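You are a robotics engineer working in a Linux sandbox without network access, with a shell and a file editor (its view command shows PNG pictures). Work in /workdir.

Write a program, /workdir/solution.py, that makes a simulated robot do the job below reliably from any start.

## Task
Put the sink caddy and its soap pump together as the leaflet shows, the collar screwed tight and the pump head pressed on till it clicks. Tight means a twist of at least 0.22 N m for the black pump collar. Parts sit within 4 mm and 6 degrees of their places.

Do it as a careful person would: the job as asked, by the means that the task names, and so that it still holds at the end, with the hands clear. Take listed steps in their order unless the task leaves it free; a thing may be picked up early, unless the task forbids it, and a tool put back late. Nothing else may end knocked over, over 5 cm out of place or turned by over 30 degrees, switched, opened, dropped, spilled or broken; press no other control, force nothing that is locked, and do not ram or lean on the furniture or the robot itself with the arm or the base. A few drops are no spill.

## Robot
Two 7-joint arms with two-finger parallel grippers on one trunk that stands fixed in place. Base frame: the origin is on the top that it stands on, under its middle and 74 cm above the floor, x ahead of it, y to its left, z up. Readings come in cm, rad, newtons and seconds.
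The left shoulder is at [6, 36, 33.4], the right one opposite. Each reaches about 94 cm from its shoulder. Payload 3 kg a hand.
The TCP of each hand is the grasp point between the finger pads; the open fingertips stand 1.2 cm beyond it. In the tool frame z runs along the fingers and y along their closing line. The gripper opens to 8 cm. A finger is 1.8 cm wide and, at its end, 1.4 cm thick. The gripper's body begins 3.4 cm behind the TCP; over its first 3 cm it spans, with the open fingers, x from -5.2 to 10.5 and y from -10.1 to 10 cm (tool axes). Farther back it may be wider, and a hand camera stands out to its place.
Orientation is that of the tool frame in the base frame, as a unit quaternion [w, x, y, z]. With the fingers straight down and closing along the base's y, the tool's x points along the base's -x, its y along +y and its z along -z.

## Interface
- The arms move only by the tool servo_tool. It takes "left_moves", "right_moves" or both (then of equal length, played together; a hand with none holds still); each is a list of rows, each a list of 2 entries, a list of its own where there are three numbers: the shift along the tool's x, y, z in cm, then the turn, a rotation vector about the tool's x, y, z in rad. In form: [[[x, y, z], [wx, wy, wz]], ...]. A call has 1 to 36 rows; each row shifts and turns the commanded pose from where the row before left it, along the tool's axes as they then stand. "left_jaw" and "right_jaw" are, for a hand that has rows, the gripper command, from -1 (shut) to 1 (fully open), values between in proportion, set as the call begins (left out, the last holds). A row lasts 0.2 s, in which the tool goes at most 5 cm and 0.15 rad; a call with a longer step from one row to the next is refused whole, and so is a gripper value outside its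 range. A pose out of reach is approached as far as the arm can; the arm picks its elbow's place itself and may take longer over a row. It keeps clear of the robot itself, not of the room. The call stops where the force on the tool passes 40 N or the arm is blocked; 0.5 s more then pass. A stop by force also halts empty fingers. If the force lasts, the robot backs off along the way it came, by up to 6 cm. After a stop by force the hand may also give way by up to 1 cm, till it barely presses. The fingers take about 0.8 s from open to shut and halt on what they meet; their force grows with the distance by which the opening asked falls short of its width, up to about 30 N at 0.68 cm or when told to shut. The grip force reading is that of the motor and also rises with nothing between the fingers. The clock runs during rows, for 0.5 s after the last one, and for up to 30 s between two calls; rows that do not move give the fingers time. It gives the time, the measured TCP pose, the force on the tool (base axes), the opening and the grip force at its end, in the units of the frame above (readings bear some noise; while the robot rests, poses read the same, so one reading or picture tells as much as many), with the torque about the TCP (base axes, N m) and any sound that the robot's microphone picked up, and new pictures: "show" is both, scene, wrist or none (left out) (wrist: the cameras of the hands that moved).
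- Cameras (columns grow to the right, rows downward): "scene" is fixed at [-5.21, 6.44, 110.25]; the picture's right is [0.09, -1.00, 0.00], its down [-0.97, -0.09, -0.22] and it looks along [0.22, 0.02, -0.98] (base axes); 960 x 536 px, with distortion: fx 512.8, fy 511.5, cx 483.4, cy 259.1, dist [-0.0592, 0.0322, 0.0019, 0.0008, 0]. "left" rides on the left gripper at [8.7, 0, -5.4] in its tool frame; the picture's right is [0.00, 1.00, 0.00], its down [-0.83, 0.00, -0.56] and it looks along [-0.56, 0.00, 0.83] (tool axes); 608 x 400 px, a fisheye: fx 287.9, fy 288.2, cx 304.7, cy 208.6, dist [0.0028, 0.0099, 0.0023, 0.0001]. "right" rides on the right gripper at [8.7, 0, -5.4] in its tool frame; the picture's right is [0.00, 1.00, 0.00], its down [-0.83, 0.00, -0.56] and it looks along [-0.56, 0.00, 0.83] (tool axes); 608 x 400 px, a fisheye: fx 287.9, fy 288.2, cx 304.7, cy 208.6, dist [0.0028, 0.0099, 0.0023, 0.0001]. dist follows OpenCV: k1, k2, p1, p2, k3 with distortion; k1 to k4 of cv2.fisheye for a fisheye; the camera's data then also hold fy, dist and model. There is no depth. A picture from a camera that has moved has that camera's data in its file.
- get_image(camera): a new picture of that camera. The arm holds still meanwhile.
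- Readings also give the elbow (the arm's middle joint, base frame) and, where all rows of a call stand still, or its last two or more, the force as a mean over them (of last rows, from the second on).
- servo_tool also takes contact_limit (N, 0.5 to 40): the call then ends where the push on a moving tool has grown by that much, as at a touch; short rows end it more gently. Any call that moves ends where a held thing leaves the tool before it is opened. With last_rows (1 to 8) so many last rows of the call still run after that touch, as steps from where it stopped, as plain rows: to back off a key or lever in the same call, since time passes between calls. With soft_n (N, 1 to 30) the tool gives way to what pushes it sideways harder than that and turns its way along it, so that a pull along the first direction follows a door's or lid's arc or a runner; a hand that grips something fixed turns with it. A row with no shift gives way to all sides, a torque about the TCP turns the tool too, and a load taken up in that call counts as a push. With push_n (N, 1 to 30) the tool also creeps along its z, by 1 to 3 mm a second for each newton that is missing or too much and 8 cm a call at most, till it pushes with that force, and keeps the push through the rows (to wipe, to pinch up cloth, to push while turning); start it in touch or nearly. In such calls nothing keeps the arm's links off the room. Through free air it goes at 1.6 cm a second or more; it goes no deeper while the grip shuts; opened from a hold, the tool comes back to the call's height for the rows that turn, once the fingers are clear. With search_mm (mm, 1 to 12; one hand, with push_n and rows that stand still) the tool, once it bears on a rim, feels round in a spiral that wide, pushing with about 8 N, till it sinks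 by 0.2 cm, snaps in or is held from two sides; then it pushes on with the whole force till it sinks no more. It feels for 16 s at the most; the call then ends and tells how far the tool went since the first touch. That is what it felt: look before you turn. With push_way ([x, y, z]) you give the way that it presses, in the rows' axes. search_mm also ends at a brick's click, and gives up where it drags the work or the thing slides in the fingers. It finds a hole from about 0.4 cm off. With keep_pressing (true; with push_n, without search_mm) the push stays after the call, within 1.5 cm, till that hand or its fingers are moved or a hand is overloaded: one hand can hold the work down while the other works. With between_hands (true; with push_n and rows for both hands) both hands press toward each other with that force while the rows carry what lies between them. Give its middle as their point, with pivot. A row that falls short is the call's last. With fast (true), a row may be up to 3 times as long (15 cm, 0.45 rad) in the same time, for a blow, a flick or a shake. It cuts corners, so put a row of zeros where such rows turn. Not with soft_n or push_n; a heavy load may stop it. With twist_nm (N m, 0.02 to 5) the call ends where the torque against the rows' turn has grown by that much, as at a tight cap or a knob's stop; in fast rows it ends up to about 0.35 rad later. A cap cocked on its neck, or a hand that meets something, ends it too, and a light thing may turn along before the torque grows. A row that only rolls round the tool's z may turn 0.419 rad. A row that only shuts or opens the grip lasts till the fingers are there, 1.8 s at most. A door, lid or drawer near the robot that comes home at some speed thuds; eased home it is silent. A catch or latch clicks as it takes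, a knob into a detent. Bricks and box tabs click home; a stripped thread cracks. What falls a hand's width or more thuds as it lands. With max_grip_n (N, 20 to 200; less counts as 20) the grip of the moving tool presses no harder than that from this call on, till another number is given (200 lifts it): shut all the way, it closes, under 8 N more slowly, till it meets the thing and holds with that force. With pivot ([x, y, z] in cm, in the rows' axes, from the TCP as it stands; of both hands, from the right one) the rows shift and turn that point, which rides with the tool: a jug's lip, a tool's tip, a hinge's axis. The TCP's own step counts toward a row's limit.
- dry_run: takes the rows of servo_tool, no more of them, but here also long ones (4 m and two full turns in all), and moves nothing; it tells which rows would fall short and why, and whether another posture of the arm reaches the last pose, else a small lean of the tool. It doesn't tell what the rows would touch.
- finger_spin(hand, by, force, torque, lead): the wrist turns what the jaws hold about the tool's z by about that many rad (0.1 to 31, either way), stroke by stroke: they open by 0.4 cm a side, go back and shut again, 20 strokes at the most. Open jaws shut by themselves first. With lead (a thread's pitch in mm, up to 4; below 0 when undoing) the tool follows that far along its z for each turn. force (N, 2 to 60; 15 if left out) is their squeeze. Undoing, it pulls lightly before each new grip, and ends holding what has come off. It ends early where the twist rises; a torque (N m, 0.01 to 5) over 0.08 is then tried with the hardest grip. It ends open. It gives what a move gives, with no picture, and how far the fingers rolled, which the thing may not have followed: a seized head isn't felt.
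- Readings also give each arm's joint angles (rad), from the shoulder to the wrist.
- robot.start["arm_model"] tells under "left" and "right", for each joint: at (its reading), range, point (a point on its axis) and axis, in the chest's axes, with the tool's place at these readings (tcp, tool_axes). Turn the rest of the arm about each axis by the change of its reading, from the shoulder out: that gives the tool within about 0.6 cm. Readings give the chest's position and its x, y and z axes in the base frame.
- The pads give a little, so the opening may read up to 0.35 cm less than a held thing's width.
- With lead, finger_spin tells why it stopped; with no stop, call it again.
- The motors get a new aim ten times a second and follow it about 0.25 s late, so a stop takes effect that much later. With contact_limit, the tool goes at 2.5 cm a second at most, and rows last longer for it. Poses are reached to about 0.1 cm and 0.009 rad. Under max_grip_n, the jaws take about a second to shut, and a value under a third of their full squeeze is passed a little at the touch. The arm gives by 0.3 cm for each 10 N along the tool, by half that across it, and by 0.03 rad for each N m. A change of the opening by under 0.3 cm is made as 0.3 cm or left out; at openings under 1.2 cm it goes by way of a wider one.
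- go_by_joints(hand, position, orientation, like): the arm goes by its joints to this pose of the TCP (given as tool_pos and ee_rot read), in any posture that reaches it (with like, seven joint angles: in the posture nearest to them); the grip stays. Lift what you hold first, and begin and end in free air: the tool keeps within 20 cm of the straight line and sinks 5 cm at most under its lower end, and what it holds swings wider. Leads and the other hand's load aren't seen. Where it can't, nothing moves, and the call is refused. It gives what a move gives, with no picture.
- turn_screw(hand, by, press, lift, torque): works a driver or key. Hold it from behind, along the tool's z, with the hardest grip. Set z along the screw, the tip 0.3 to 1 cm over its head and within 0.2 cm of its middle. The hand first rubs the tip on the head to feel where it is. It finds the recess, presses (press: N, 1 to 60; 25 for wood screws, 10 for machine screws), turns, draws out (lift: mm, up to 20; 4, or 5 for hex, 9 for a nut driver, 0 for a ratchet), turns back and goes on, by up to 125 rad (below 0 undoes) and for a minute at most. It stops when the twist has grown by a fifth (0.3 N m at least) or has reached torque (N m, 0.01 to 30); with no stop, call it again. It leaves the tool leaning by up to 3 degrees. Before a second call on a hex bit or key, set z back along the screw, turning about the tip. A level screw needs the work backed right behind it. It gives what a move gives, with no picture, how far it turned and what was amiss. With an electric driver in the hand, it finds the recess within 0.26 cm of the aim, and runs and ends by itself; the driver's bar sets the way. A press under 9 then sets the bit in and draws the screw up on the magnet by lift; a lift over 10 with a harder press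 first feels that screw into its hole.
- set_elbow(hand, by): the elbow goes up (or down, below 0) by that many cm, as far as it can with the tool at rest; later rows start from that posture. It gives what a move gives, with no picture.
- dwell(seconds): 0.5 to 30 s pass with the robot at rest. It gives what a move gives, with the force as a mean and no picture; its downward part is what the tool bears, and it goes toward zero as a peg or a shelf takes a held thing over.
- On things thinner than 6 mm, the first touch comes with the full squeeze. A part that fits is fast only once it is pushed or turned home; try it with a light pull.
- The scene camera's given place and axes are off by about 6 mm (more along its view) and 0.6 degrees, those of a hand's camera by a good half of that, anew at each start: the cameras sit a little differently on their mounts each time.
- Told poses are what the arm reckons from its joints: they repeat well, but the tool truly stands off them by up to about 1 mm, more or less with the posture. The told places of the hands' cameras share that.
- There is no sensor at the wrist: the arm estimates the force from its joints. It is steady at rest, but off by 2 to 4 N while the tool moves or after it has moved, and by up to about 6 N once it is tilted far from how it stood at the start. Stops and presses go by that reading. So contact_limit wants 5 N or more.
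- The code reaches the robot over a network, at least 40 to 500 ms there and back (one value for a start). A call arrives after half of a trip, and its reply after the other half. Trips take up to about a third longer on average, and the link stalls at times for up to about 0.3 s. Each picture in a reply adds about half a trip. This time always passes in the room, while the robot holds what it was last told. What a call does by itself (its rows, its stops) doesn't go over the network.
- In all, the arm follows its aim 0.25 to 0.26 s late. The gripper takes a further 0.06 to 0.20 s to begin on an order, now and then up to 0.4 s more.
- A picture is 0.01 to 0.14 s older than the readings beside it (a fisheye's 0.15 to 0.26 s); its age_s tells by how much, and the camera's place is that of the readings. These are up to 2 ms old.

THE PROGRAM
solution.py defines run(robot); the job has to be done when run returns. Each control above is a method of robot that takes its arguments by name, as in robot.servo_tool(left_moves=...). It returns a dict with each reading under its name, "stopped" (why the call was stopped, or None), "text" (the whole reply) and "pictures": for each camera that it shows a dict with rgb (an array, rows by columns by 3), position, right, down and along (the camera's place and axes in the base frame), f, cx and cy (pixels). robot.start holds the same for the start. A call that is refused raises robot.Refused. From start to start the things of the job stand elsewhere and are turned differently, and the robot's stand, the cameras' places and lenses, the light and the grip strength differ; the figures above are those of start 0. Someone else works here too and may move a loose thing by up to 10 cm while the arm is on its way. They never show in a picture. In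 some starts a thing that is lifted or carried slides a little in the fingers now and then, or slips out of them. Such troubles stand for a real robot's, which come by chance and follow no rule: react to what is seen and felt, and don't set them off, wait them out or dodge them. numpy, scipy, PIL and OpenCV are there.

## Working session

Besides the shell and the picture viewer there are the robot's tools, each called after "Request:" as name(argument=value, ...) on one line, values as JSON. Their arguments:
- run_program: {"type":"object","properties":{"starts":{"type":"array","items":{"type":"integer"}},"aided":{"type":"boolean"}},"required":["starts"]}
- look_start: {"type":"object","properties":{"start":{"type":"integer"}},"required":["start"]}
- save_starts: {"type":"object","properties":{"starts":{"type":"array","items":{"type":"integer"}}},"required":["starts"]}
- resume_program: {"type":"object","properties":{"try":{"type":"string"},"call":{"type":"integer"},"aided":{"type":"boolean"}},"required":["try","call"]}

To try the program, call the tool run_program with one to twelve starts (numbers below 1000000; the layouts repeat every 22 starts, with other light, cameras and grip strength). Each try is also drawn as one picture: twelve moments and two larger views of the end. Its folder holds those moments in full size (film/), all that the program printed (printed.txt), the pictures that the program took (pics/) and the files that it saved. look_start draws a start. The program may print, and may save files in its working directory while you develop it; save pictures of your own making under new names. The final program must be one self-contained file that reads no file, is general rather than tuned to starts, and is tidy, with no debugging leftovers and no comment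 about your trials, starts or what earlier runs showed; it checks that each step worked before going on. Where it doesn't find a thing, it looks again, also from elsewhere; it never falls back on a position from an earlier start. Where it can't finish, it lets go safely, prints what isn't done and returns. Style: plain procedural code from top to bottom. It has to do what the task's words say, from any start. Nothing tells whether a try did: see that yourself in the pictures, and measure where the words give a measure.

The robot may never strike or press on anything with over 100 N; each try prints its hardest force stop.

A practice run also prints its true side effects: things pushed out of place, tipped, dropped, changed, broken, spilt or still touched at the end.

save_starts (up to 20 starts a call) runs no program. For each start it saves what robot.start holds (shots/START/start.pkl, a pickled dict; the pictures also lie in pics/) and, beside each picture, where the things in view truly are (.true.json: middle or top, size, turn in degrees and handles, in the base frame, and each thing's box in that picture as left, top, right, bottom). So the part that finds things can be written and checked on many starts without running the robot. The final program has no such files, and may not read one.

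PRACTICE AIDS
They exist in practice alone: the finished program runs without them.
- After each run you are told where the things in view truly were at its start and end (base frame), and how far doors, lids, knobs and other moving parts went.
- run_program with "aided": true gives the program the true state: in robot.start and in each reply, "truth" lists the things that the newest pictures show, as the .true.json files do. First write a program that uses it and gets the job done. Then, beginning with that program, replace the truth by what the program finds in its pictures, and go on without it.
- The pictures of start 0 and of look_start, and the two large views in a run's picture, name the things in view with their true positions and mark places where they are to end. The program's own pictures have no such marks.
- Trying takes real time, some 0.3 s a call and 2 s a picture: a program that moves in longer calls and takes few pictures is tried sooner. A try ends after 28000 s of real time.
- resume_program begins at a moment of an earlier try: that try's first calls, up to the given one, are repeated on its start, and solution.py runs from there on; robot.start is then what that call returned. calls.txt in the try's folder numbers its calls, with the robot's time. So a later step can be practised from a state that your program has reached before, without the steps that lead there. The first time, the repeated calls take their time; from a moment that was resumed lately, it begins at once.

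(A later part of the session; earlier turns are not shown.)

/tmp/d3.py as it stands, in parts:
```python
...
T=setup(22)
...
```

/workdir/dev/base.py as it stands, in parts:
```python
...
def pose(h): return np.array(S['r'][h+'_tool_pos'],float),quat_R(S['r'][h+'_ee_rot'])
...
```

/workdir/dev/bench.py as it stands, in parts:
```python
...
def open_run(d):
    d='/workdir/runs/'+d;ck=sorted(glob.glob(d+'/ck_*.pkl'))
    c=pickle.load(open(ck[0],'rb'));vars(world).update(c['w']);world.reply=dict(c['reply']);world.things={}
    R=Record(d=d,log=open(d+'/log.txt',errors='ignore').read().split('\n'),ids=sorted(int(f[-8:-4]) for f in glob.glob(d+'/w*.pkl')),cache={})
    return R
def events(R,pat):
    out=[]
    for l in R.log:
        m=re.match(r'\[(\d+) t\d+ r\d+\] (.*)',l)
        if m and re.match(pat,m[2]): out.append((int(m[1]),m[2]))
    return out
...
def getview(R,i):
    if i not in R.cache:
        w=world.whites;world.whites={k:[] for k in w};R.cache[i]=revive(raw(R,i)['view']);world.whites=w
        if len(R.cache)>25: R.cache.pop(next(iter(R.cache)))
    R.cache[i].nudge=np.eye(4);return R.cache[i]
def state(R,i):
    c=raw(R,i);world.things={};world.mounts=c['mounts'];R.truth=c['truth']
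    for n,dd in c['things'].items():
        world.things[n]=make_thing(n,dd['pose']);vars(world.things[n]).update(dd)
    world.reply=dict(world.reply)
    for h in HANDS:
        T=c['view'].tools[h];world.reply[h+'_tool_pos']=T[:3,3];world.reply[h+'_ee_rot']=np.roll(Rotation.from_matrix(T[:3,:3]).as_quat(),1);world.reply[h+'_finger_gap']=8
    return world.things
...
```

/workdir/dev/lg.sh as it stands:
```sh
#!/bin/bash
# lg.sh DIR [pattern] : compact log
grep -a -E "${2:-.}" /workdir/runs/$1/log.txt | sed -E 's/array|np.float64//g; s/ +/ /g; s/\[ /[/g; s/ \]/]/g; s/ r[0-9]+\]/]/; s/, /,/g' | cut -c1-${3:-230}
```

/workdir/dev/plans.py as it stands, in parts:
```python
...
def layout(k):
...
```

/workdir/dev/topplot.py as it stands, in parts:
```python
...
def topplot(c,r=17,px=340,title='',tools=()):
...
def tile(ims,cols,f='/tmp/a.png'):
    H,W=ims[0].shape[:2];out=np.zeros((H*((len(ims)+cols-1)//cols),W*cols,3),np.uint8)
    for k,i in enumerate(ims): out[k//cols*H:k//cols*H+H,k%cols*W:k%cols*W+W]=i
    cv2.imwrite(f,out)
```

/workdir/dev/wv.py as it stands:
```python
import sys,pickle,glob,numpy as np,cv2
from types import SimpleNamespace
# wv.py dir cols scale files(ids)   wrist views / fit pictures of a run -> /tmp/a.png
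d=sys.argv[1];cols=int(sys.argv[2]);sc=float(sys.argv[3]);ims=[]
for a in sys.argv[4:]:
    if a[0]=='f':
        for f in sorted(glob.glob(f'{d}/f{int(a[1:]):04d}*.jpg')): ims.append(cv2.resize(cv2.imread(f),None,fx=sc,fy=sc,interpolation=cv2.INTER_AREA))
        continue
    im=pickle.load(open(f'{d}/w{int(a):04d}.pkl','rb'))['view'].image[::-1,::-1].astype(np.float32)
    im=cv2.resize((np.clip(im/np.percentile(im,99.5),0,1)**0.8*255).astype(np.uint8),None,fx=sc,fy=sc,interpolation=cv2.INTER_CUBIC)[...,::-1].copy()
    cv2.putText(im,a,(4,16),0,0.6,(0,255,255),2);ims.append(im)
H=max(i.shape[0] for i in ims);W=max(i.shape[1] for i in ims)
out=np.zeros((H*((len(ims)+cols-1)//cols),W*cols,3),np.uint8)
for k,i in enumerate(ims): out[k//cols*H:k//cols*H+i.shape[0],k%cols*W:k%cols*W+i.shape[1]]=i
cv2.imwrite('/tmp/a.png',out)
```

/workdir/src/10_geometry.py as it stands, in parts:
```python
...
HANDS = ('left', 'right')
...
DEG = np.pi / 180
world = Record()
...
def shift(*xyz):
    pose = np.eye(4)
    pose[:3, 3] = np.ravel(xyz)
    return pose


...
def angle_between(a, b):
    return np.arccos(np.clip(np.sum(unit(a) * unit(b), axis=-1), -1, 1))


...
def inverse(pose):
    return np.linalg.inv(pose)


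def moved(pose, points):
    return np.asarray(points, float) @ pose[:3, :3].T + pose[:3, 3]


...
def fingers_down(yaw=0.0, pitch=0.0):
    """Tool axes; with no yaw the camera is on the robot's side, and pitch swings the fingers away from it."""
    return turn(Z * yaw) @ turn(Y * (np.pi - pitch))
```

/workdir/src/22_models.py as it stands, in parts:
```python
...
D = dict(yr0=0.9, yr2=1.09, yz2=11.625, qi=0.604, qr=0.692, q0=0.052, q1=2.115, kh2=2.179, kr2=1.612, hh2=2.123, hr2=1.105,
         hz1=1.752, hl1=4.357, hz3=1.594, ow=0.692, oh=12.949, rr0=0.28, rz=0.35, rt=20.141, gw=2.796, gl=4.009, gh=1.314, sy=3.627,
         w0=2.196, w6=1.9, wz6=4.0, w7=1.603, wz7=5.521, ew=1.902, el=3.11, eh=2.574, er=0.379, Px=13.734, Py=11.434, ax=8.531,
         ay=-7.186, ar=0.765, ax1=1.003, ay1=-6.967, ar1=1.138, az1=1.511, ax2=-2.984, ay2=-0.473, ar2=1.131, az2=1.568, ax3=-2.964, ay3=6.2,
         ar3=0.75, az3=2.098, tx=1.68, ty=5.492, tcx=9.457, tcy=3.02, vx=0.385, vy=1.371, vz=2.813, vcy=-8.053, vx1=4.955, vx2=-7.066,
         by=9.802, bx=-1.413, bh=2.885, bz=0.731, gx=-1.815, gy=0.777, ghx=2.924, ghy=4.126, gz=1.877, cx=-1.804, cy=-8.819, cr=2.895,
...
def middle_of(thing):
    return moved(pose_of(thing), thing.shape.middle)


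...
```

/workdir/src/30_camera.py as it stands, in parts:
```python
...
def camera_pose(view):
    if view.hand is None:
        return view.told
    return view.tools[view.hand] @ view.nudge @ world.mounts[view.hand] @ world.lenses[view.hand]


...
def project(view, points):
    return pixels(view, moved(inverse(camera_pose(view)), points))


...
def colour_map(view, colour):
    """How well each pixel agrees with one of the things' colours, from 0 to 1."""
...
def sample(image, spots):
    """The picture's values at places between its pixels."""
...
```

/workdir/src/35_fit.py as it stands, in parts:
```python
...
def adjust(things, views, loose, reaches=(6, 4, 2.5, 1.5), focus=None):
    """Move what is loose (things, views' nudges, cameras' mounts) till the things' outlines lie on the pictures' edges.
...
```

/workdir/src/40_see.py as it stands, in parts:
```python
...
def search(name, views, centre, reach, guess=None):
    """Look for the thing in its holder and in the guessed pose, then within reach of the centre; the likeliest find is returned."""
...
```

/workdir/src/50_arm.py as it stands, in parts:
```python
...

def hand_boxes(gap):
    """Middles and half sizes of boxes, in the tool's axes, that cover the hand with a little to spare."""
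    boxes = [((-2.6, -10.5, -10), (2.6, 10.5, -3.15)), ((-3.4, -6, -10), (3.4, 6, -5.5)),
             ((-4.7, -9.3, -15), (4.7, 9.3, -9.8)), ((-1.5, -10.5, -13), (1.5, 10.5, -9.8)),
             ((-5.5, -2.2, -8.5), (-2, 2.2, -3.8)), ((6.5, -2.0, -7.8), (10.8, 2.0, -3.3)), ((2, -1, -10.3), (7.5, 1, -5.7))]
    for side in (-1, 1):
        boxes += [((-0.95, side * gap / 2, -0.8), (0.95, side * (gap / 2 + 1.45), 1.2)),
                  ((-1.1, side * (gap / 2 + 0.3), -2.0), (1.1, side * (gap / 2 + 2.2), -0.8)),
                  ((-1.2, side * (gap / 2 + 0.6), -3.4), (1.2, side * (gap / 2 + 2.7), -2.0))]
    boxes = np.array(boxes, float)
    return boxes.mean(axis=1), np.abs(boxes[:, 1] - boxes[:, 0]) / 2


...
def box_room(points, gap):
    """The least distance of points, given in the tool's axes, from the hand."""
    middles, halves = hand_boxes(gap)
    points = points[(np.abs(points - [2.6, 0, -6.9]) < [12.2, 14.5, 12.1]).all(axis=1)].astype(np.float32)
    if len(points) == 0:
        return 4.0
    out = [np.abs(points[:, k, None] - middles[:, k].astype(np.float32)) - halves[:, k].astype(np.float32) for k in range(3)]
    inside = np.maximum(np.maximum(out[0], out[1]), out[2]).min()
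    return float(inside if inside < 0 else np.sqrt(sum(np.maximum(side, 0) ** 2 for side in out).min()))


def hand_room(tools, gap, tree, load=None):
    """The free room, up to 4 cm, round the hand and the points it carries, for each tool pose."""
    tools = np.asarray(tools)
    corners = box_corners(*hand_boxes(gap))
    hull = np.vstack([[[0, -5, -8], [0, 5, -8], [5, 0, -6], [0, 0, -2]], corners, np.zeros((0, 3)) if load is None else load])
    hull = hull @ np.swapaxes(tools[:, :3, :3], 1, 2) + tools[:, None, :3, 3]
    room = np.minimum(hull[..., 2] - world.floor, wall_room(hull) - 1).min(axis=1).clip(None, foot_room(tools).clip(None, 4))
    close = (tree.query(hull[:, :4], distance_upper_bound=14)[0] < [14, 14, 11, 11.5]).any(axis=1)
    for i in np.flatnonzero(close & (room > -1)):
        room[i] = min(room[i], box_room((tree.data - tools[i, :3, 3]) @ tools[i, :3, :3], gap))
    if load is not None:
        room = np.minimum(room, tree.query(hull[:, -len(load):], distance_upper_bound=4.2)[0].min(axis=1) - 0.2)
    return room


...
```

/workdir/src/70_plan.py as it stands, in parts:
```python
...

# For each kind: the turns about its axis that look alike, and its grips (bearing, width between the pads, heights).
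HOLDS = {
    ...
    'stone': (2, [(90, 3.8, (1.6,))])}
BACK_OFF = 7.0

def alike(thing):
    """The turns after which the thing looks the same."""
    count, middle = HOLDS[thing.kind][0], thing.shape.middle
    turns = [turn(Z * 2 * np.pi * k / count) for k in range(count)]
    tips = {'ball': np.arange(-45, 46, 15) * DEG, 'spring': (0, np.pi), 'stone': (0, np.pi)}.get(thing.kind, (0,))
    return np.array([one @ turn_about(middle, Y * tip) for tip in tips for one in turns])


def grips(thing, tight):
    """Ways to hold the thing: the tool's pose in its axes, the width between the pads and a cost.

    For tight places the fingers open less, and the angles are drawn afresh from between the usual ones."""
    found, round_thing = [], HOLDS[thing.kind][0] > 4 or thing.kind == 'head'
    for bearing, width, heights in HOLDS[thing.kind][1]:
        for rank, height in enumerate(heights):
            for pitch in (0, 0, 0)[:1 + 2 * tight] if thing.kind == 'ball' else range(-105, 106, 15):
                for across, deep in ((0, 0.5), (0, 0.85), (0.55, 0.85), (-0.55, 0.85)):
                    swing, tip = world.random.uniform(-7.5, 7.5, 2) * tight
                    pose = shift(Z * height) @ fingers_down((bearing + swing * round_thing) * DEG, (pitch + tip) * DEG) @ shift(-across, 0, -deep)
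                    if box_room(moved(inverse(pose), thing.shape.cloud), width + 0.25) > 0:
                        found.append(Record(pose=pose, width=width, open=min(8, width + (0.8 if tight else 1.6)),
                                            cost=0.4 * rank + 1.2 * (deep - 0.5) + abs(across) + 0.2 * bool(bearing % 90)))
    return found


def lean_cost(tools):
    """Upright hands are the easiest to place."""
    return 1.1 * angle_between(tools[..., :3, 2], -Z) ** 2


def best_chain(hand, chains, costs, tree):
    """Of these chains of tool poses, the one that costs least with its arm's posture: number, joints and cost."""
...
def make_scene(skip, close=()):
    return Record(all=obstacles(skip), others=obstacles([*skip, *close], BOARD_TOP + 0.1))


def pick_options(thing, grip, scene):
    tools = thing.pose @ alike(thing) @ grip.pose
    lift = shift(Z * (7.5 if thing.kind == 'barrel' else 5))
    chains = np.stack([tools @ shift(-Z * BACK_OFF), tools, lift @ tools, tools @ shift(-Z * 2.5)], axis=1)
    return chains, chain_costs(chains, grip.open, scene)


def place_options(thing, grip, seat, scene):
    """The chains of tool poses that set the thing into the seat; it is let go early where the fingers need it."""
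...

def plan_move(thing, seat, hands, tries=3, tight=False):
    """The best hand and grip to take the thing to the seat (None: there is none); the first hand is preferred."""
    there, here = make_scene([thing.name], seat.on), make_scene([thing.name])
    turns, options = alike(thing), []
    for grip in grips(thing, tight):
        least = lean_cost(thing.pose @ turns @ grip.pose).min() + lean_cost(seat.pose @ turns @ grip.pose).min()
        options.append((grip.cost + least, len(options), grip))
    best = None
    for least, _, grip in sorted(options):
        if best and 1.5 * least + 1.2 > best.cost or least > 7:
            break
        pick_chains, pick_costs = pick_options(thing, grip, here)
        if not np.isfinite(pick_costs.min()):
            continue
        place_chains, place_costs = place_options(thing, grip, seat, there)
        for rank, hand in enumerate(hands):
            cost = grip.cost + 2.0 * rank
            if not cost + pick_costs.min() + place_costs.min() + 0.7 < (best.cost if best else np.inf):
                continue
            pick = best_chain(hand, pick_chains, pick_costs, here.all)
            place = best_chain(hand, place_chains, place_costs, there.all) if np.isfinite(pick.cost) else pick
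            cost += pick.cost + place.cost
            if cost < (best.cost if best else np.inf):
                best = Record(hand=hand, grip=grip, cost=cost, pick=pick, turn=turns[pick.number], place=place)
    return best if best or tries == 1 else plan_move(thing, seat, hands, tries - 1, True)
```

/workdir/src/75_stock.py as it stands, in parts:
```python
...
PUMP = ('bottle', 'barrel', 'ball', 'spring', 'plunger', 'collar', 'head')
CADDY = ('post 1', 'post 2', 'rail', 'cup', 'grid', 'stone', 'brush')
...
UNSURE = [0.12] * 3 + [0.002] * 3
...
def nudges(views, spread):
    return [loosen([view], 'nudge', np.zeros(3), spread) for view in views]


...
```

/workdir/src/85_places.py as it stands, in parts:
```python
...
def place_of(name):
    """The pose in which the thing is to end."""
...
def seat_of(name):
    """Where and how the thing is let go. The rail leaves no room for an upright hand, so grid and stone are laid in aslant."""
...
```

View /tmp/a.png

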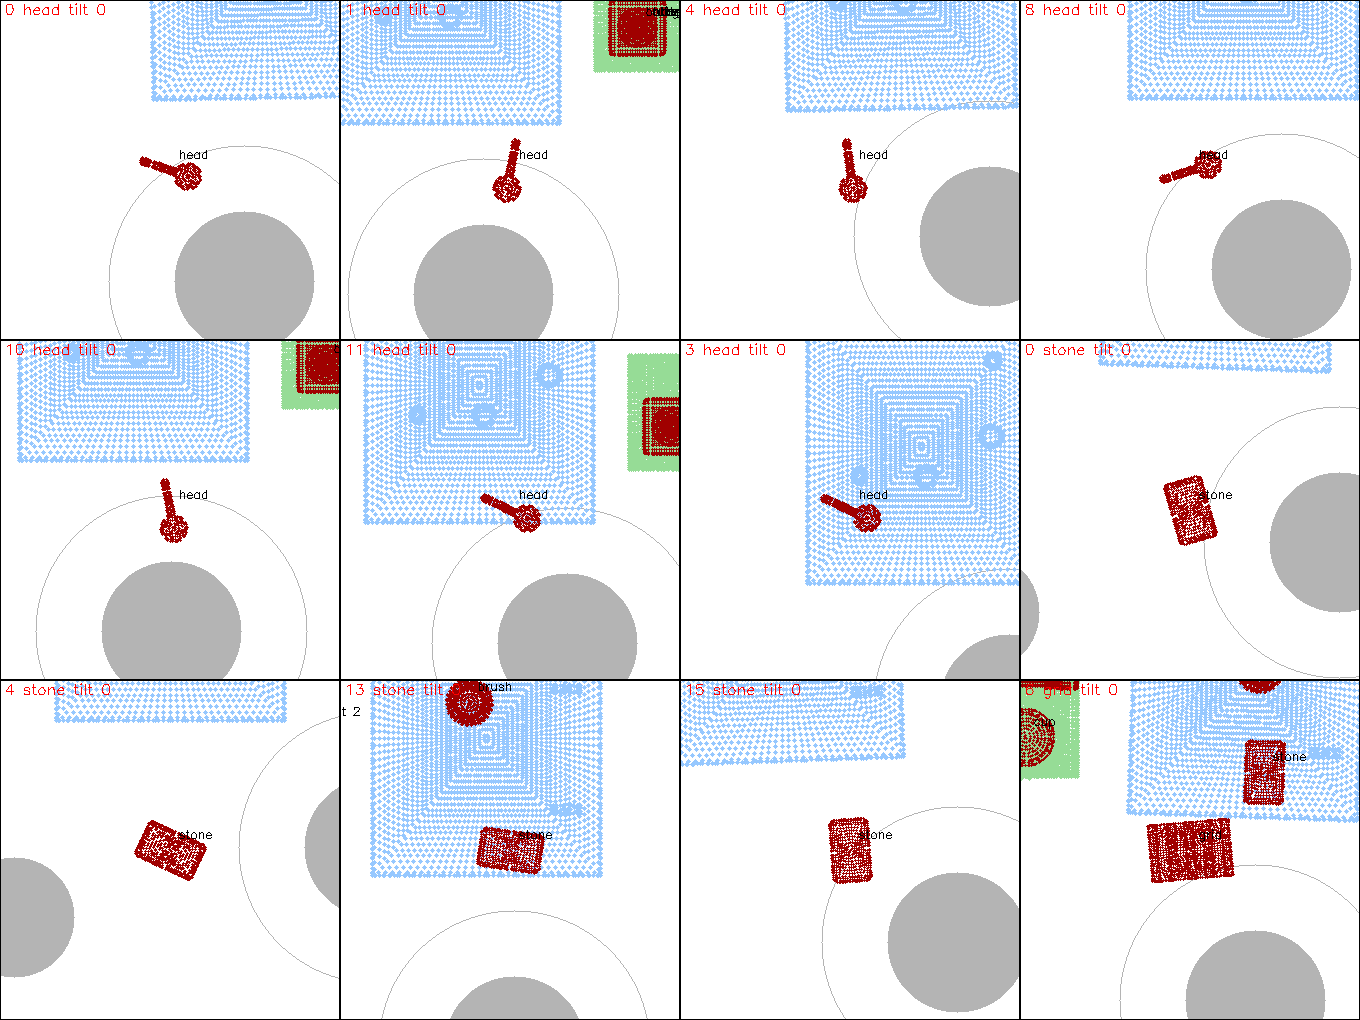

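```bash
cd /workdir; cat > /tmp/k/e.py <<'E'
exec(open('/workdir/dev/bench.py').read());exec(open('/workdir/dev/topplot.py').read())
def tr(*a): return ''
ims=[]
for d,ids in (('018_start46',(79,82)),('018_start55',None)):
    R=open_run(d);ids=R.ids[-2:];T=state(R,ids[-1]);V=[getview(R,i) for i in ids]
    for h in HANDS: world.reply[h+'_joint angles']=world.arms[h].rest
    p=search('post 1',V,middle_of(T['post 1']),6,T['post 1'].pose);T['post 1']=p;print(p.belief,p.pose);world.floor=0
    ims.append(topplot(middle_of(p),22,500,d))
    here=make_scene(['post 1']);seat=seat_of('post 1');there=make_scene(['post 1'],seat.on)
    for g in grips(p,False):
        c,k=pick_options(p,g,here);c2,k2=place_options(p,g,seat,there)
        if np.isfinite(k).any():
            print(np.round(g.pose[:3,3],1),np.round(g.pose[:3,2],2),k,k2,[round(best_chain(h,c,k,here.all).cost,1) for h in HANDS],[round(best_chain(h,c2,k2,there.all).cost,1) for h in HANDS])
tile(ims,2)
E
OPENBLAS_NUM_THREADS=1 python /tmp/k/e.py
```

```text
0.4874717652164201 [[-0.   -1.   -0.   53.17]
 [-0.    0.   -1.   11.96]
 [ 1.   -0.   -0.    0.67]
 [ 0.    0.    0.    1.  ]]
0.7612522115699236 [[-0.   -0.72  0.69 35.5 ]
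 [-0.   -0.69 -0.72  8.28]
 [ 1.   -0.    0.    0.77]
 [ 0.    0.    0.    1.  ]]
```

View /tmp/a.png

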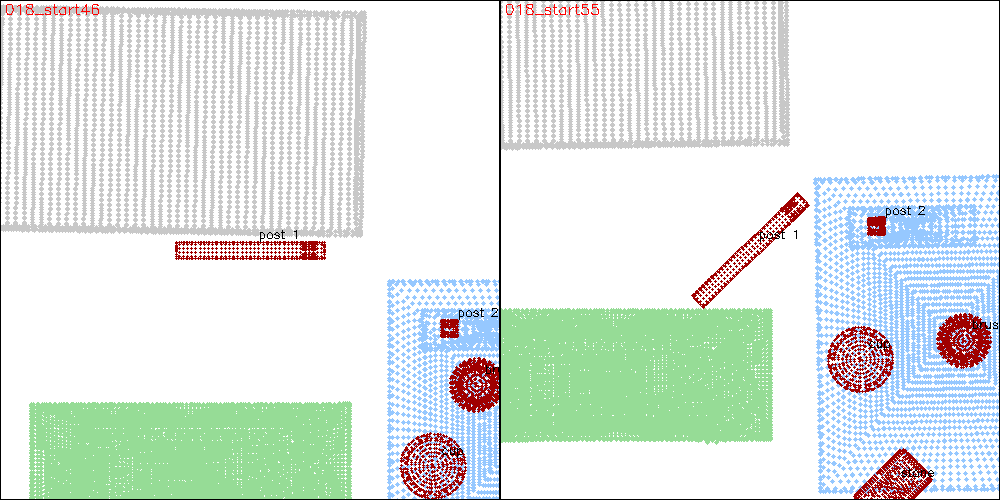

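```bash
cd /workdir; cat > /tmp/k/f.py <<'E'
__name__='x'
exec(open('/workdir/dev/plans.py').read())
import cProfile,pstats
T=layout(1);order=PUMP+CADDY
for m in order[:order.index('collar')]: T[m].pose=place_of(m)
pr=cProfile.Profile();pr.enable();p=plan_move(T['collar'],seat_of('collar'),HANDS);pr.disable()
pstats.Stats(pr).sort_stats('cumtime').print_stats(22)
E
OPENBLAS_NUM_THREADS=1 python /tmp/k/f.py | cut -c1-150 | tail -28
```

```text
   Ordered by: cumulative time
   List reduced from 208 to 22 due to restriction <22>

   ncalls  tottime  percall  cumtime  percall filename:lineno(function)
        1    0.003    0.003   20.982   20.982 /workdir/src/70_plan.py:110(plan_move)
       53    0.002    0.000   10.528    0.199 /workdir/src/70_plan.py:51(best_chain)
       53    0.027    0.001   10.524    0.199 /workdir/src/50_arm.py:180(postures)
       46    0.019    0.000   10.176    0.221 /workdir/src/70_plan.py:70(chain_costs)
      178    2.109    0.012    9.153    0.051 /workdir/src/50_arm.py:128(hand_room)
     4232    4.070    0.001    7.650    0.002 /workdir/src/50_arm.py:117(box_room)
      185    1.683    0.009    7.621    0.041 /workdir/src/50_arm.py:55(solve_joints)
       22    0.002    0.000    6.619    0.301 /workdir/src/70_plan.py:93(place_options)
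       24    0.001    0.000    3.699    0.154 /workdir/src/70_plan.py:86(pick_options)
    43388    3.249    0.000    3.249    0.000 {method 'reduce' of 'numpy.ufunc' objects}
     4736    0.727    0.000    2.931    0.001 /workdir/src/10_geometry.py:43(turn_of)
     4232    0.018    0.000    2.918    0.001 {method 'all' of 'numpy.ndarray' objects}
      185    2.081    0.011    2.571    0.014 /workdir/src/50_arm.py:151(arm_room)
     5291    1.390    0.000    2.127    0.000 /workdir/src/50_arm.py:32(link_poses)
     4410    0.106    0.000    0.385    0.000 /workdir/src/50_arm.py:77(hand_boxes)
      995    0.288    0.000    0.289    0.000 /workdir/src/10_geometry.py:60(moved)
```

```bash
cd /workdir; python - <<'E'
p='src/50_arm.py';s=open(p).read()
s=s.replace('''    middles, halves = hand_boxes(gap)
    points = points[(np.abs(points - [2.6, 0, -6.9]) < [12.2, 14.5, 12.1]).all(axis=1)].astype(np.float32)
    if len(points) == 0:
        return 4.0
    out = [np.abs(points[:, k, None] - middles[:, k].astype(np.float32)) - halves[:, k].astype(np.float32) for k in range(3)]
''','''    x, y, z = points.T.astype(np.float32)
    near = np.flatnonzero((np.abs(x - 2.6) < 12.2) & (np.abs(y) < 14.5) & (np.abs(z + 6.9) < 12.1))
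    if len(near) == 0:
        return 4.0
    middles, halves = np.float32(hand_boxes(gap))
    out = [np.abs(values[near] - middles[:, k, None]) - halves[:, k, None] for k, values in enumerate((x, y, z))]
''')
s=s.replace('''    for i in np.flatnonzero(close & (room > -1)):
        room[i] = min(room[i], box_room((tree.data - tools[i, :3, 3]) @ tools[i, :3, :3], gap))
''','''    points = tree.data[((tree.data > hull.min(axis=(0, 1)) - 4) & (tree.data < hull.max(axis=(0, 1)) + 4)).all(axis=1)]
    for i in np.flatnonzero(close & (room > -1)):
        room[i] = min(room[i], box_room((points - tools[i, :3, 3]) @ tools[i, :3, :3], gap))
''')
s=s.replace('''def hand_boxes(gap):''','''@cache
def hand_boxes(gap):''')
open(p,'w').write(s)
p='src/10_geometry.py';s=open(p).read()
s='from functools import cache\n'+s
open(p,'w').write(s)

p='src/70_plan.py';s=open(p).read()
a=s.index('# For each kind');b=s.index('BACK_OFF')
s=s[:a]+'''# For each kind: the turns about its axis that look alike, and its grips, the better ones first (bearing, width between
# the pads, the point between them). With its spare grips a thing can only be moved to where it is easier to take.
HOLDS = {
    'bottle': (4, [(0, 5.6, Z * z) for z in (8.2, 6.5, 5.0)]),
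    'barrel': (24, [(0, 2.18, Z * z) for z in (11.55, 11.9)]),
    'ball': (24, [(0, 1.4, Z * 0.85)]),
    'spring': (24, [(0, 1.45, Z * z) for z in (2.05, 1.75)]),
    'plunger': (24, [(0, 0.9, Z * z) for z in (3.7, 3.1)]),
    'collar': (24, [(0, 3.75, Z * z) for z in (2.05, 1.6)]),
    'head': (1, [(side + swing, 2.6, Z * 1.3) for swing in (0, 20, -20, 38, -38) for side in (0, 180)]),
    'post': (2, [(bearing, 1.4, Z * z) for z in (11.2, 9.0, 6.5) for bearing in (90, 0)]),
    'rail': (24, [(0, 1.75, Z * 19.45)]),
    'cup': (24, [(0, 5.6, Z * 3.4)]),
    'grid': (2, [(90, 5.6, (0, y, 1.2)) for y in (0, 1.8, -1.8, 3.2, -3.2)]),
    'brush': (24, [(0, 3.34, Z * 6.4)]),
    'stone': (2, [(90, 3.8, (0, y, 1.6)) for y in (0, 1.6, -1.6)])}
SPARE_GRIPS = {
    'bottle': [(0, 5.6, Z * 2.5), (0, 2.95, Z * 11)],
    'barrel': [(0, 2.18, Z * 8.5), (0, 0.73, Z * 5)],
    'plunger': [(0, 1.44, Z * 0.5)],
    'head': [(side, 0.7, (x, 0, 1.72)) for x in (-2.7, -3.6) for side in (0, 180)],
    'post': [(bearing, 1.4, Z * 3) for bearing in (90, 0)],
    'rail': [(0, 0.98, Z * z) for z in (11, 7, 15)],
    'cup': [(0, 5.6, Z * 2)],
    'brush': [(0, 4.66, Z * 3.3)],
    'stone': [(0, 6.2, (x, 0, 1.6)) for x in (0, 0.9, -0.9)] + [(90, 3.8, (0, 0, 1.3))]}
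'''+s[b:]
a=s.index('def grips(');b=s.index('def lean_cost')
s=s[:a]+'''def grips(thing, tight, spare):
    """Ways to hold the thing: the tool's pose in its axes, the width between the pads and a cost.

    For tight places the fingers open less, and the angles are drawn afresh from between the usual ones."""
    count, usual = HOLDS[thing.kind]
    found = []
    for rank, (bearing, width, point) in enumerate(usual + SPARE_GRIPS.get(thing.kind, []) * spare):
        free = count > 4 or (thing.kind == 'head' and width > 2)
        for pitch in (0, 0, 0)[:1 + 2 * tight] if thing.kind == 'ball' else range(-105, 106, 15):
            for across, deep in ((0, 0.5), (0, 0.85), (0.55, 0.85), (-0.55, 0.85)):
                swing, tip = world.random.uniform(-7.5, 7.5, 2) * tight
                pose = shift(point) @ fingers_down((bearing + swing * free) * DEG, (pitch + tip) * DEG) @ shift(-across, 0, -deep)
                if box_room(moved(inverse(pose), thing.shape.cloud), width + 0.25) > 0:
                    found.append(Record(pose=pose, width=width, open=min(8, width + (0.8 if tight else 1.6)),
                                        cost=min(0.4, 1.6 / len(usual)) * rank + 1.2 * (deep - 0.5) + abs(across)))
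    return found


'''+s[b:]
a=s.index('def plan_move')
s=s[:a]+'''def plan_move(thing, seat, hands, tries=3, spare=False, tight=False):
    """The best hand and grip to take the thing to the seat (None: there is none); the first hand is preferred."""
    there, here = make_scene([thing.name], seat.on), make_scene([thing.name])
    turns, options = alike(thing), []
    for grip in grips(thing, tight, spare):
        least = lean_cost(thing.pose @ turns @ grip.pose).min() + lean_cost(seat.pose @ turns @ grip.pose).min()
        options.append((grip.cost + least, len(options), grip))
    best, patience = None, 8
    for least, _, grip in sorted(options):
        if best and (1.5 * least + 1.2 > best.cost or patience <= 0) or least > 8:
            break
        pick_chains, pick_costs = pick_options(thing, grip, here)
        if not np.isfinite(pick_costs.min()):
            continue
        place_chains, place_costs = place_options(thing, grip, seat, there)
        for rank, hand in enumerate(hands):
            cost = grip.cost + 2.0 * rank
            if not cost + pick_costs.min() + place_costs.min() + 0.7 < (best.cost if best else np.inf):
                continue
            pick = best_chain(hand, pick_chains, pick_costs, here.all)
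            place = best_chain(hand, place_chains, place_costs, there.all) if np.isfinite(pick.cost) else pick
            cost += pick.cost + place.cost
            patience -= bool(best)
            if cost < (best.cost if best else np.inf):
                best = Record(hand=hand, grip=grip, cost=cost, pick=pick, turn=turns[pick.number], place=place)
    return best if best or tries == 1 else plan_move(thing, seat, hands, tries - 1, spare, True)
'''
open(p,'w').write(s)
E
OPENBLAS_NUM_THREADS=1 python /tmp/k/f.py | cut -c1-150 | tail -28 | head -12
```

```text
   Ordered by: cumulative time
   List reduced from 208 to 22 due to restriction <22>

   ncalls  tottime  percall  cumtime  percall filename:lineno(function)
        1    0.003    0.003    3.476    3.476 /workdir/src/70_plan.py:122(plan_move)
       15    0.001    0.000    2.941    0.196 /workdir/src/70_plan.py:63(best_chain)
       15    0.008    0.001    2.939    0.196 /workdir/src/50_arm.py:183(postures)
       45    0.470    0.010    2.135    0.047 /workdir/src/50_arm.py:55(solve_joints)
     1230    0.207    0.000    0.843    0.001 /workdir/src/10_geometry.py:44(turn_of)
       45    0.582    0.013    0.714    0.016 /workdir/src/50_arm.py:154(arm_room)
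     1365    0.381    0.000    0.575    0.000 /workdir/src/50_arm.py:32(link_poses)
```

```bash
cd /workdir; dev/lg.sh 018_start60 . 300 | grep -v -E "^\[[0-9]+ t[0-9]+\] +(try|perch|hole|watch)" | sed -n '/MARK bottle/,/MARK barrel/p' | head -30; ls runs/018_start60 | grep -E "^[wf]00[4-6]" | tr '\n' ' '; python dev/wv.py runs/018_start60 2 1 40 42
```

```text
[37 t54] === MARK bottle
[37 t54] plan bottle None
[37 t54] aside bottle [18.09 -4.73 2.9] [0. 1. 0.]
[40 t90] confirm bottle [59.46 29.28 2.87] s0.87 lean[56.99 -5.91] 0.87 0.68 TRUE bottle=[59.4,29.3,2.8] y-6.0 t90
[42 t93] confirm bottle [59.45 29.28 2.9] s0.89 lean[57. -5.85] 0.89 0.68 TRUE bottle=[59.4,29.3,2.8] y-6.0 t90
[43 t95] glide missed left stopped in row 5 (left hand): the force on the tool changed by as much as was asked; the commanded pose now lies on the row's line,as far along as the tool got [0.01 0.03 1.27] [-0. -0.01 0.] [0.11 0.46 -0.02 2.45 -0.21 -0.02 -2.94] left joints allow a turn about the tool'
[43 t95] TROUBLE bottle the left hand did not arrive (stopped in row 5 (left hand): the force on the tool changed by as much as was asked; the commanded pose now lies on the row's line,as far along as the tool got)
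[46 t99] plan bottle None
[46 t99] aside bottle [18.09 -4.73 2.9] [0. 1. 0.]
[49 t117] confirm bottle [59.49 29.35 2.93] s0.94 lean[56.99 -5.92] 0.94 0.68 TRUE bottle=[59.4,29.3,2.8] y-6.0 t90
[51 t120] confirm bottle [59.46 29.35 2.93] s0.93 lean[56.99 -5.88] 0.93 0.68 TRUE bottle=[59.4,29.3,2.8] y-6.0 t90
[53 t124] gripped bottle 5.58 5.6 [1.3 -2.2 3.]
[55 t125] in hand bottle ((0.94),([-0. ,0.06,-0.]),0) ((0.69),([-0.04,0.08,0.11]),1)
[59 t134] in hand bottle ((0.84),([-0.01,0.06,0.01]),0) ((0.76),([-0.01,0.06,0.02]),0)
[59 t134] base [34.04 0.92 1.24] 0.24 0.76 0.81 1485.63 base=[34.0,0.8,1.2] y-90.0 t0
[72 t159] search bottle 0.64 [18.32 1. 2.77] 89.97 TRUE bottle=[18.2,1.1,2.8] y90.0 t90
[76 t178] search bottle 0.71 [18.27 1.05 2.83] 89.96 TRUE bottle=[18.2,1.1,2.8] y90.0 t90
[76 t178] plan bottle ('left',(4.8),([0.43,0. ,8.45]),([-0.87,0. ,-0.5]),([-0.72,0.66,1.25,2.85,-2.45,0.23,1.27]))
[80 t189] confirm bottle [18.27 0.93 2.81] s0.73 lean[0.06 57.29] 0.71 0.71 TRUE bottle=[18.2,1.1,2.8] y90.0 t90
[82 t192] confirm bottle [18.3 1.12 2.83] s0.70 lean[-0.42 57.29] 0.64 0.71 TRUE bottle=[18.2,1.1,2.8] y90.0 t90
[84 t196] gripped bottle 5.62 5.6 [0.4 1.8 3.]
[86 t198] in hand bottle ((0.78),([-0.09,0.04,-0.04]),-1) ((0.63),([-0.07,0.04,-0.06]),-1)
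[90 t206] in hand bottle ((0.78),([-0.13,0.04,-0.11]),-2) ((0.7),([-0.13,0.03,-0.13]),-2)
[90 t206] base [34.24 0.82 1.24] 0.15 0.38 0.87 721.65 base=[34.0,0.8,1.2] y-90.0 t0
[95 t213] in hand bottle ((0.84),([-0.09,0.04,-0.03]),-1) ((0.76),([-0.09,0.04,-0.03]),-1) ((0.41),([-0.26,0.02,-0.41]),-5)
[95 t213] both bottle [32.84 10.7 9.35] s0.82 lean[0.12 -0.22] base [34.12 0.84 1.24] s0.76 lean[-0.14 -0.07] TRUE bottle=[32.7,10.6,9.3] y0.0 t0 base=[34.0,0.8,1.2] y-90.0 t0
[95 t213] miss bottle [-0.03 -0.08 -0.61]
[97 t219] slid bottle None short -0.03 [-1.8 -1.8 -3.4] [-0.06 0.03 -0.03]
[102 t224] base [34.03 0.82 1.24] -0.02 0.63 0.78 3858.52 base=[34.0,0.8,1.2] y-90.0 t0
[102 t224] after bottle [32.69 10.67 6.45] s0.73 lean[-0.34 -0.06] [0.68 0.62] [-0.03 0.05 -0.02] 0.0 TRUE bottle=[32.5,10.6,6.4] y0.0 t0
f0040_confirm.jpg f0042_confirm.jpg f0049_confirm.jpg f0051_confirm.jpg w0040.pkl w0042.pkl w0049.pkl w0051.pkl w0055.pkl w0059.pkl w0067.pkl w0069.pkl 
```

View /tmp/a.png

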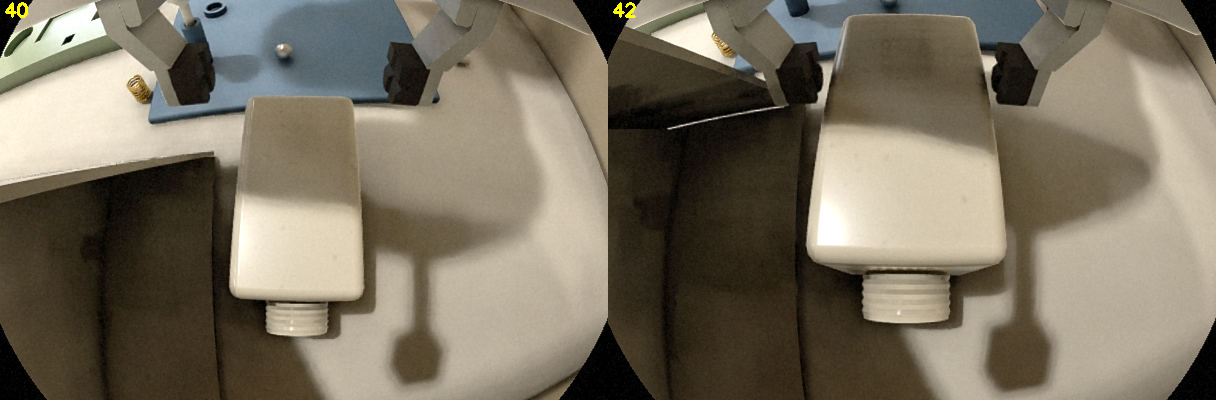

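```bash
cd /workdir; python - <<'E'
import re,glob,collections
S=collections.defaultdict(list)
for f in sorted(glob.glob('runs/01[78]*/log.txt')):
    for l in open(f,errors='ignore'):
        m=re.match(r'\[(\d+) .*?\] in hand (\w+)',l)
        if m:
            v=[float(x) for x in re.findall(r'\(np.float64\(([\d.\-]+)\)',l)]
            if v: S[m[2],f[5:8]+f[14:16]].append(v[0])
for k in sorted(S): print(k,S[k][:16])
E
python dev/wv.py runs/018_start60 3 1 f130 f154 f185
```

```text
('ball', '01722') [0.6, 0.84, 0.65, 0.67]
('ball', '01723') [0.48, 0.5, 0.63, 0.65, 0.57]
('ball', '01727') [0.47, 0.51, 0.35, 0.39]
('ball', '01847') [0.69, 0.73, 0.74]
('ball', '01860') [0.35, 0.7, 0.47]
('barrel', '01722') [0.69, 0.69, 0.65, 0.68, 0.67]
('barrel', '01723') [0.69, 0.54, 0.59]
('barrel', '01727') [0.78, 0.82, 0.71]
('barrel', '01847') [0.72, 0.65, 0.15, 0.15, 0.16, 0.16, 0.18, 0.18, 0.21, 0.14, 0.15, 0.14, 0.13, 0.11, 0.18, 0.15]
('barrel', '01860') [0.73, 0.68, 0.62]
('bottle', '01722') [0.71, 0.72, 0.76]
('bottle', '01723') [0.56, 0.72, 0.76]
('bottle', '01727') [0.73, 0.72, 0.69]
('bottle', '01847') [0.7, 0.73, 0.72]
('bottle', '01860') [0.94, 0.84, 0.78, 0.78, 0.84]
('collar', '01722') [0.85, 0.84, 0.72, 0.76]
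('collar', '01723') [0.71, 0.62, 0.64, 0.49, 0.47, 0.49, 0.47, 0.48, 0.49, 0.48, 0.48, 0.47, 0.47, 0.38, 0.43, 0.43]
('collar', '01860') [0.68, 0.65, 0.73, 0.69]
('cup', '01865') [0.74, 0.77, 0.67]
('grid', '01865') [0.8, 0.83, 0.52]
('head', '01860') [0.74, 0.74, 0.61, 0.61]
('plunger', '01722') [0.8, 0.82, 0.77, 0.77]
('plunger', '01723') [0.76, 0.71, 0.67]
('plunger', '01860') [0.91, 0.7, 0.75, 0.54]
('post', '01846') [0.88]
('post', '01852') [0.93, 0.9, 0.77, 0.92, 0.89, 0.86, 0.87]
('post', '01855') [0.93]
('post', '01865') [0.95, 0.92, 0.76, 0.76, 0.94, 0.92, 0.7, 0.66, 0.74, 0.63, 0.72, 0.61, 0.61, 0.61]
('rail', '01852') [0.67, 0.68, 0.59, 0.51, 0.5, 0.64, 0.67, 0.56, 0.53, 0.55, 0.56, 0.59, 0.61, 0.55, 0.57, 0.46]
('rail', '01865') [0.63, 0.57, 0.55, 0.42, 0.43, 0.53, 0.57, 0.54]
('spring', '01722') [0.66, 0.61, 0.52, 0.59]
('spring', '01723') [0.52, 0.48, 0.45, 0.5, 0.47]
('spring', '01860') [0.63, 0.62, 0.49, 0.43, 0.4]
```

View /tmp/a.png

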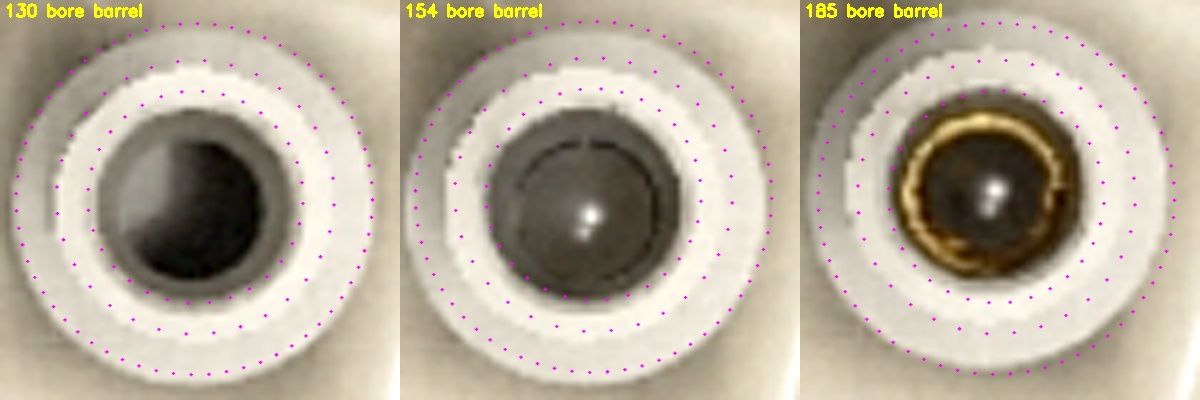

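```bash
cd /workdir; ls runs/*/f*_bore.jpg; python - <<'E'
import glob,cv2,numpy as np
fs=sorted(glob.glob('/workdir/runs/017*/f*_bore.jpg'))
cv2.imwrite('/tmp/a.png',np.hstack([cv2.resize(cv2.imread(f),(260,260)) for f in fs]))
E
```

```text
runs/017_start22/f0120_bore.jpg
runs/017_start22/f0150_bore.jpg
runs/017_start23/f0126_bore.jpg
runs/017_start23/f0159_bore.jpg
runs/017_start27/f0135_bore.jpg
runs/017_start27/f0139_bore.jpg
runs/017_start27/f0143_bore.jpg
runs/017_start27/f0147_bore.jpg
runs/017_start27/f0151_bore.jpg
runs/017_start27/f0155_bore.jpg
runs/017_start27/f0159_bore.jpg
runs/017_start27/f0163_bore.jpg
runs/017_start27/f0167_bore.jpg
runs/018_start47/f0173_bore.jpg
runs/018_start60/f0130_bore.jpg
runs/018_start60/f0154_bore.jpg
runs/018_start60/f0185_bore.jpg
```

View /tmp/a.png

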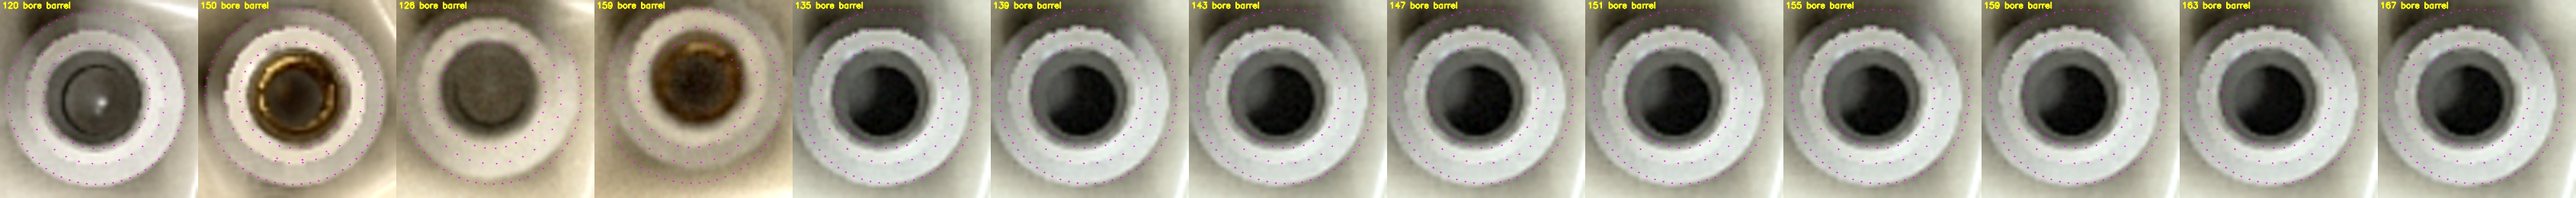

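```bash
cd /workdir; cat > /tmp/k/g.py <<'E'
exec(open('/workdir/dev/bench.py').read())
for d in ('017_start22','017_start23','017_start27','018_start47','018_start60'):
    R=open_run(d)
    for i,_ in events(R,'bore')[:3]:
        T=state(R,i);v=getview(R,i);b=T['barrel'];mouth=moved(b.pose,Z*D['yz'])
        adjust([b],[v],nudges([v],UNSURE),(6,4,2),mouth)
        a=np.linspace(0,2*np.pi,24,endpoint=False)
        ring=lambda r,z:project(v,moved(b.pose,np.stack([r*np.cos(a),r*np.sin(a),a*0+z],1)))
        L=v.image.astype(np.float32).mean(axis=2)
        floor=sample(L,np.vstack([ring(0.15,7.7),ring(0.35,7.7)]));wall=sample(L,ring(0.73,10));rim=sample(L,ring(0.95,11.77))
        g=sample(colour_map(v,'gold'),ring(0.63,10.4))
        print(d,i,'floor',np.percentile(floor,[25,50]),'wall',np.median(wall).round(),'rim',np.median(rim).round(),'ratio %.2f %.2f'%(np.percentile(floor,25)/np.median(wall),np.percentile(floor,25)/np.median(rim)),'gold %.2f'%g.mean(),'angle %.1f'%(angle_between(mouth-camera_pose(v)[:3,3],-Z)/DEG))
E
OPENBLAS_NUM_THREADS=1 python /tmp/k/g.py
```

```text
017_start22 120 floor [44.51 57.64] wall 49.0 rim 196.0 ratio 0.91 0.23 gold 0.00 angle 0.7
017_start22 150 floor [ 8.   10.88] wall 26.0 rim 127.0 ratio 0.31 0.06 gold 0.81 angle 1.3
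017_start23 126 floor [42.93 46.74] wall 44.0 rim 146.0 ratio 0.97 0.29 gold 0.09 angle 1.4
017_start23 159 floor [12.4  16.16] wall 58.0 rim 111.0 ratio 0.22 0.11 gold 0.34 angle 0.5
017_start27 135 floor [4.18 6.31] wall 51.0 rim 136.0 ratio 0.08 0.03 gold 0.00 angle 1.2
017_start27 139 floor [5.39 7.78] wall 55.0 rim 144.0 ratio 0.10 0.04 gold 0.00 angle 1.2
017_start27 143 floor [5.21 6.03] wall 57.0 rim 149.0 ratio 0.09 0.04 gold 0.00 angle 1.2
018_start47 173 floor [7.02 7.88] wall 8.0 rim 53.0 ratio 0.93 0.13 gold 0.01 angle 1.8
018_start60 130 floor [ 9.7 14.9] wall 61.0 rim 188.0 ratio 0.16 0.05 gold 0.00 angle 0.9
018_start60 154 floor [43.53 54.76] wall 45.0 rim 180.0 ratio 0.97 0.24 gold 0.00 angle 0.9
018_start60 185 floor [17.54 26.99] wall 42.0 rim 187.0 ratio 0.42 0.09 gold 0.99 angle 1.4
```

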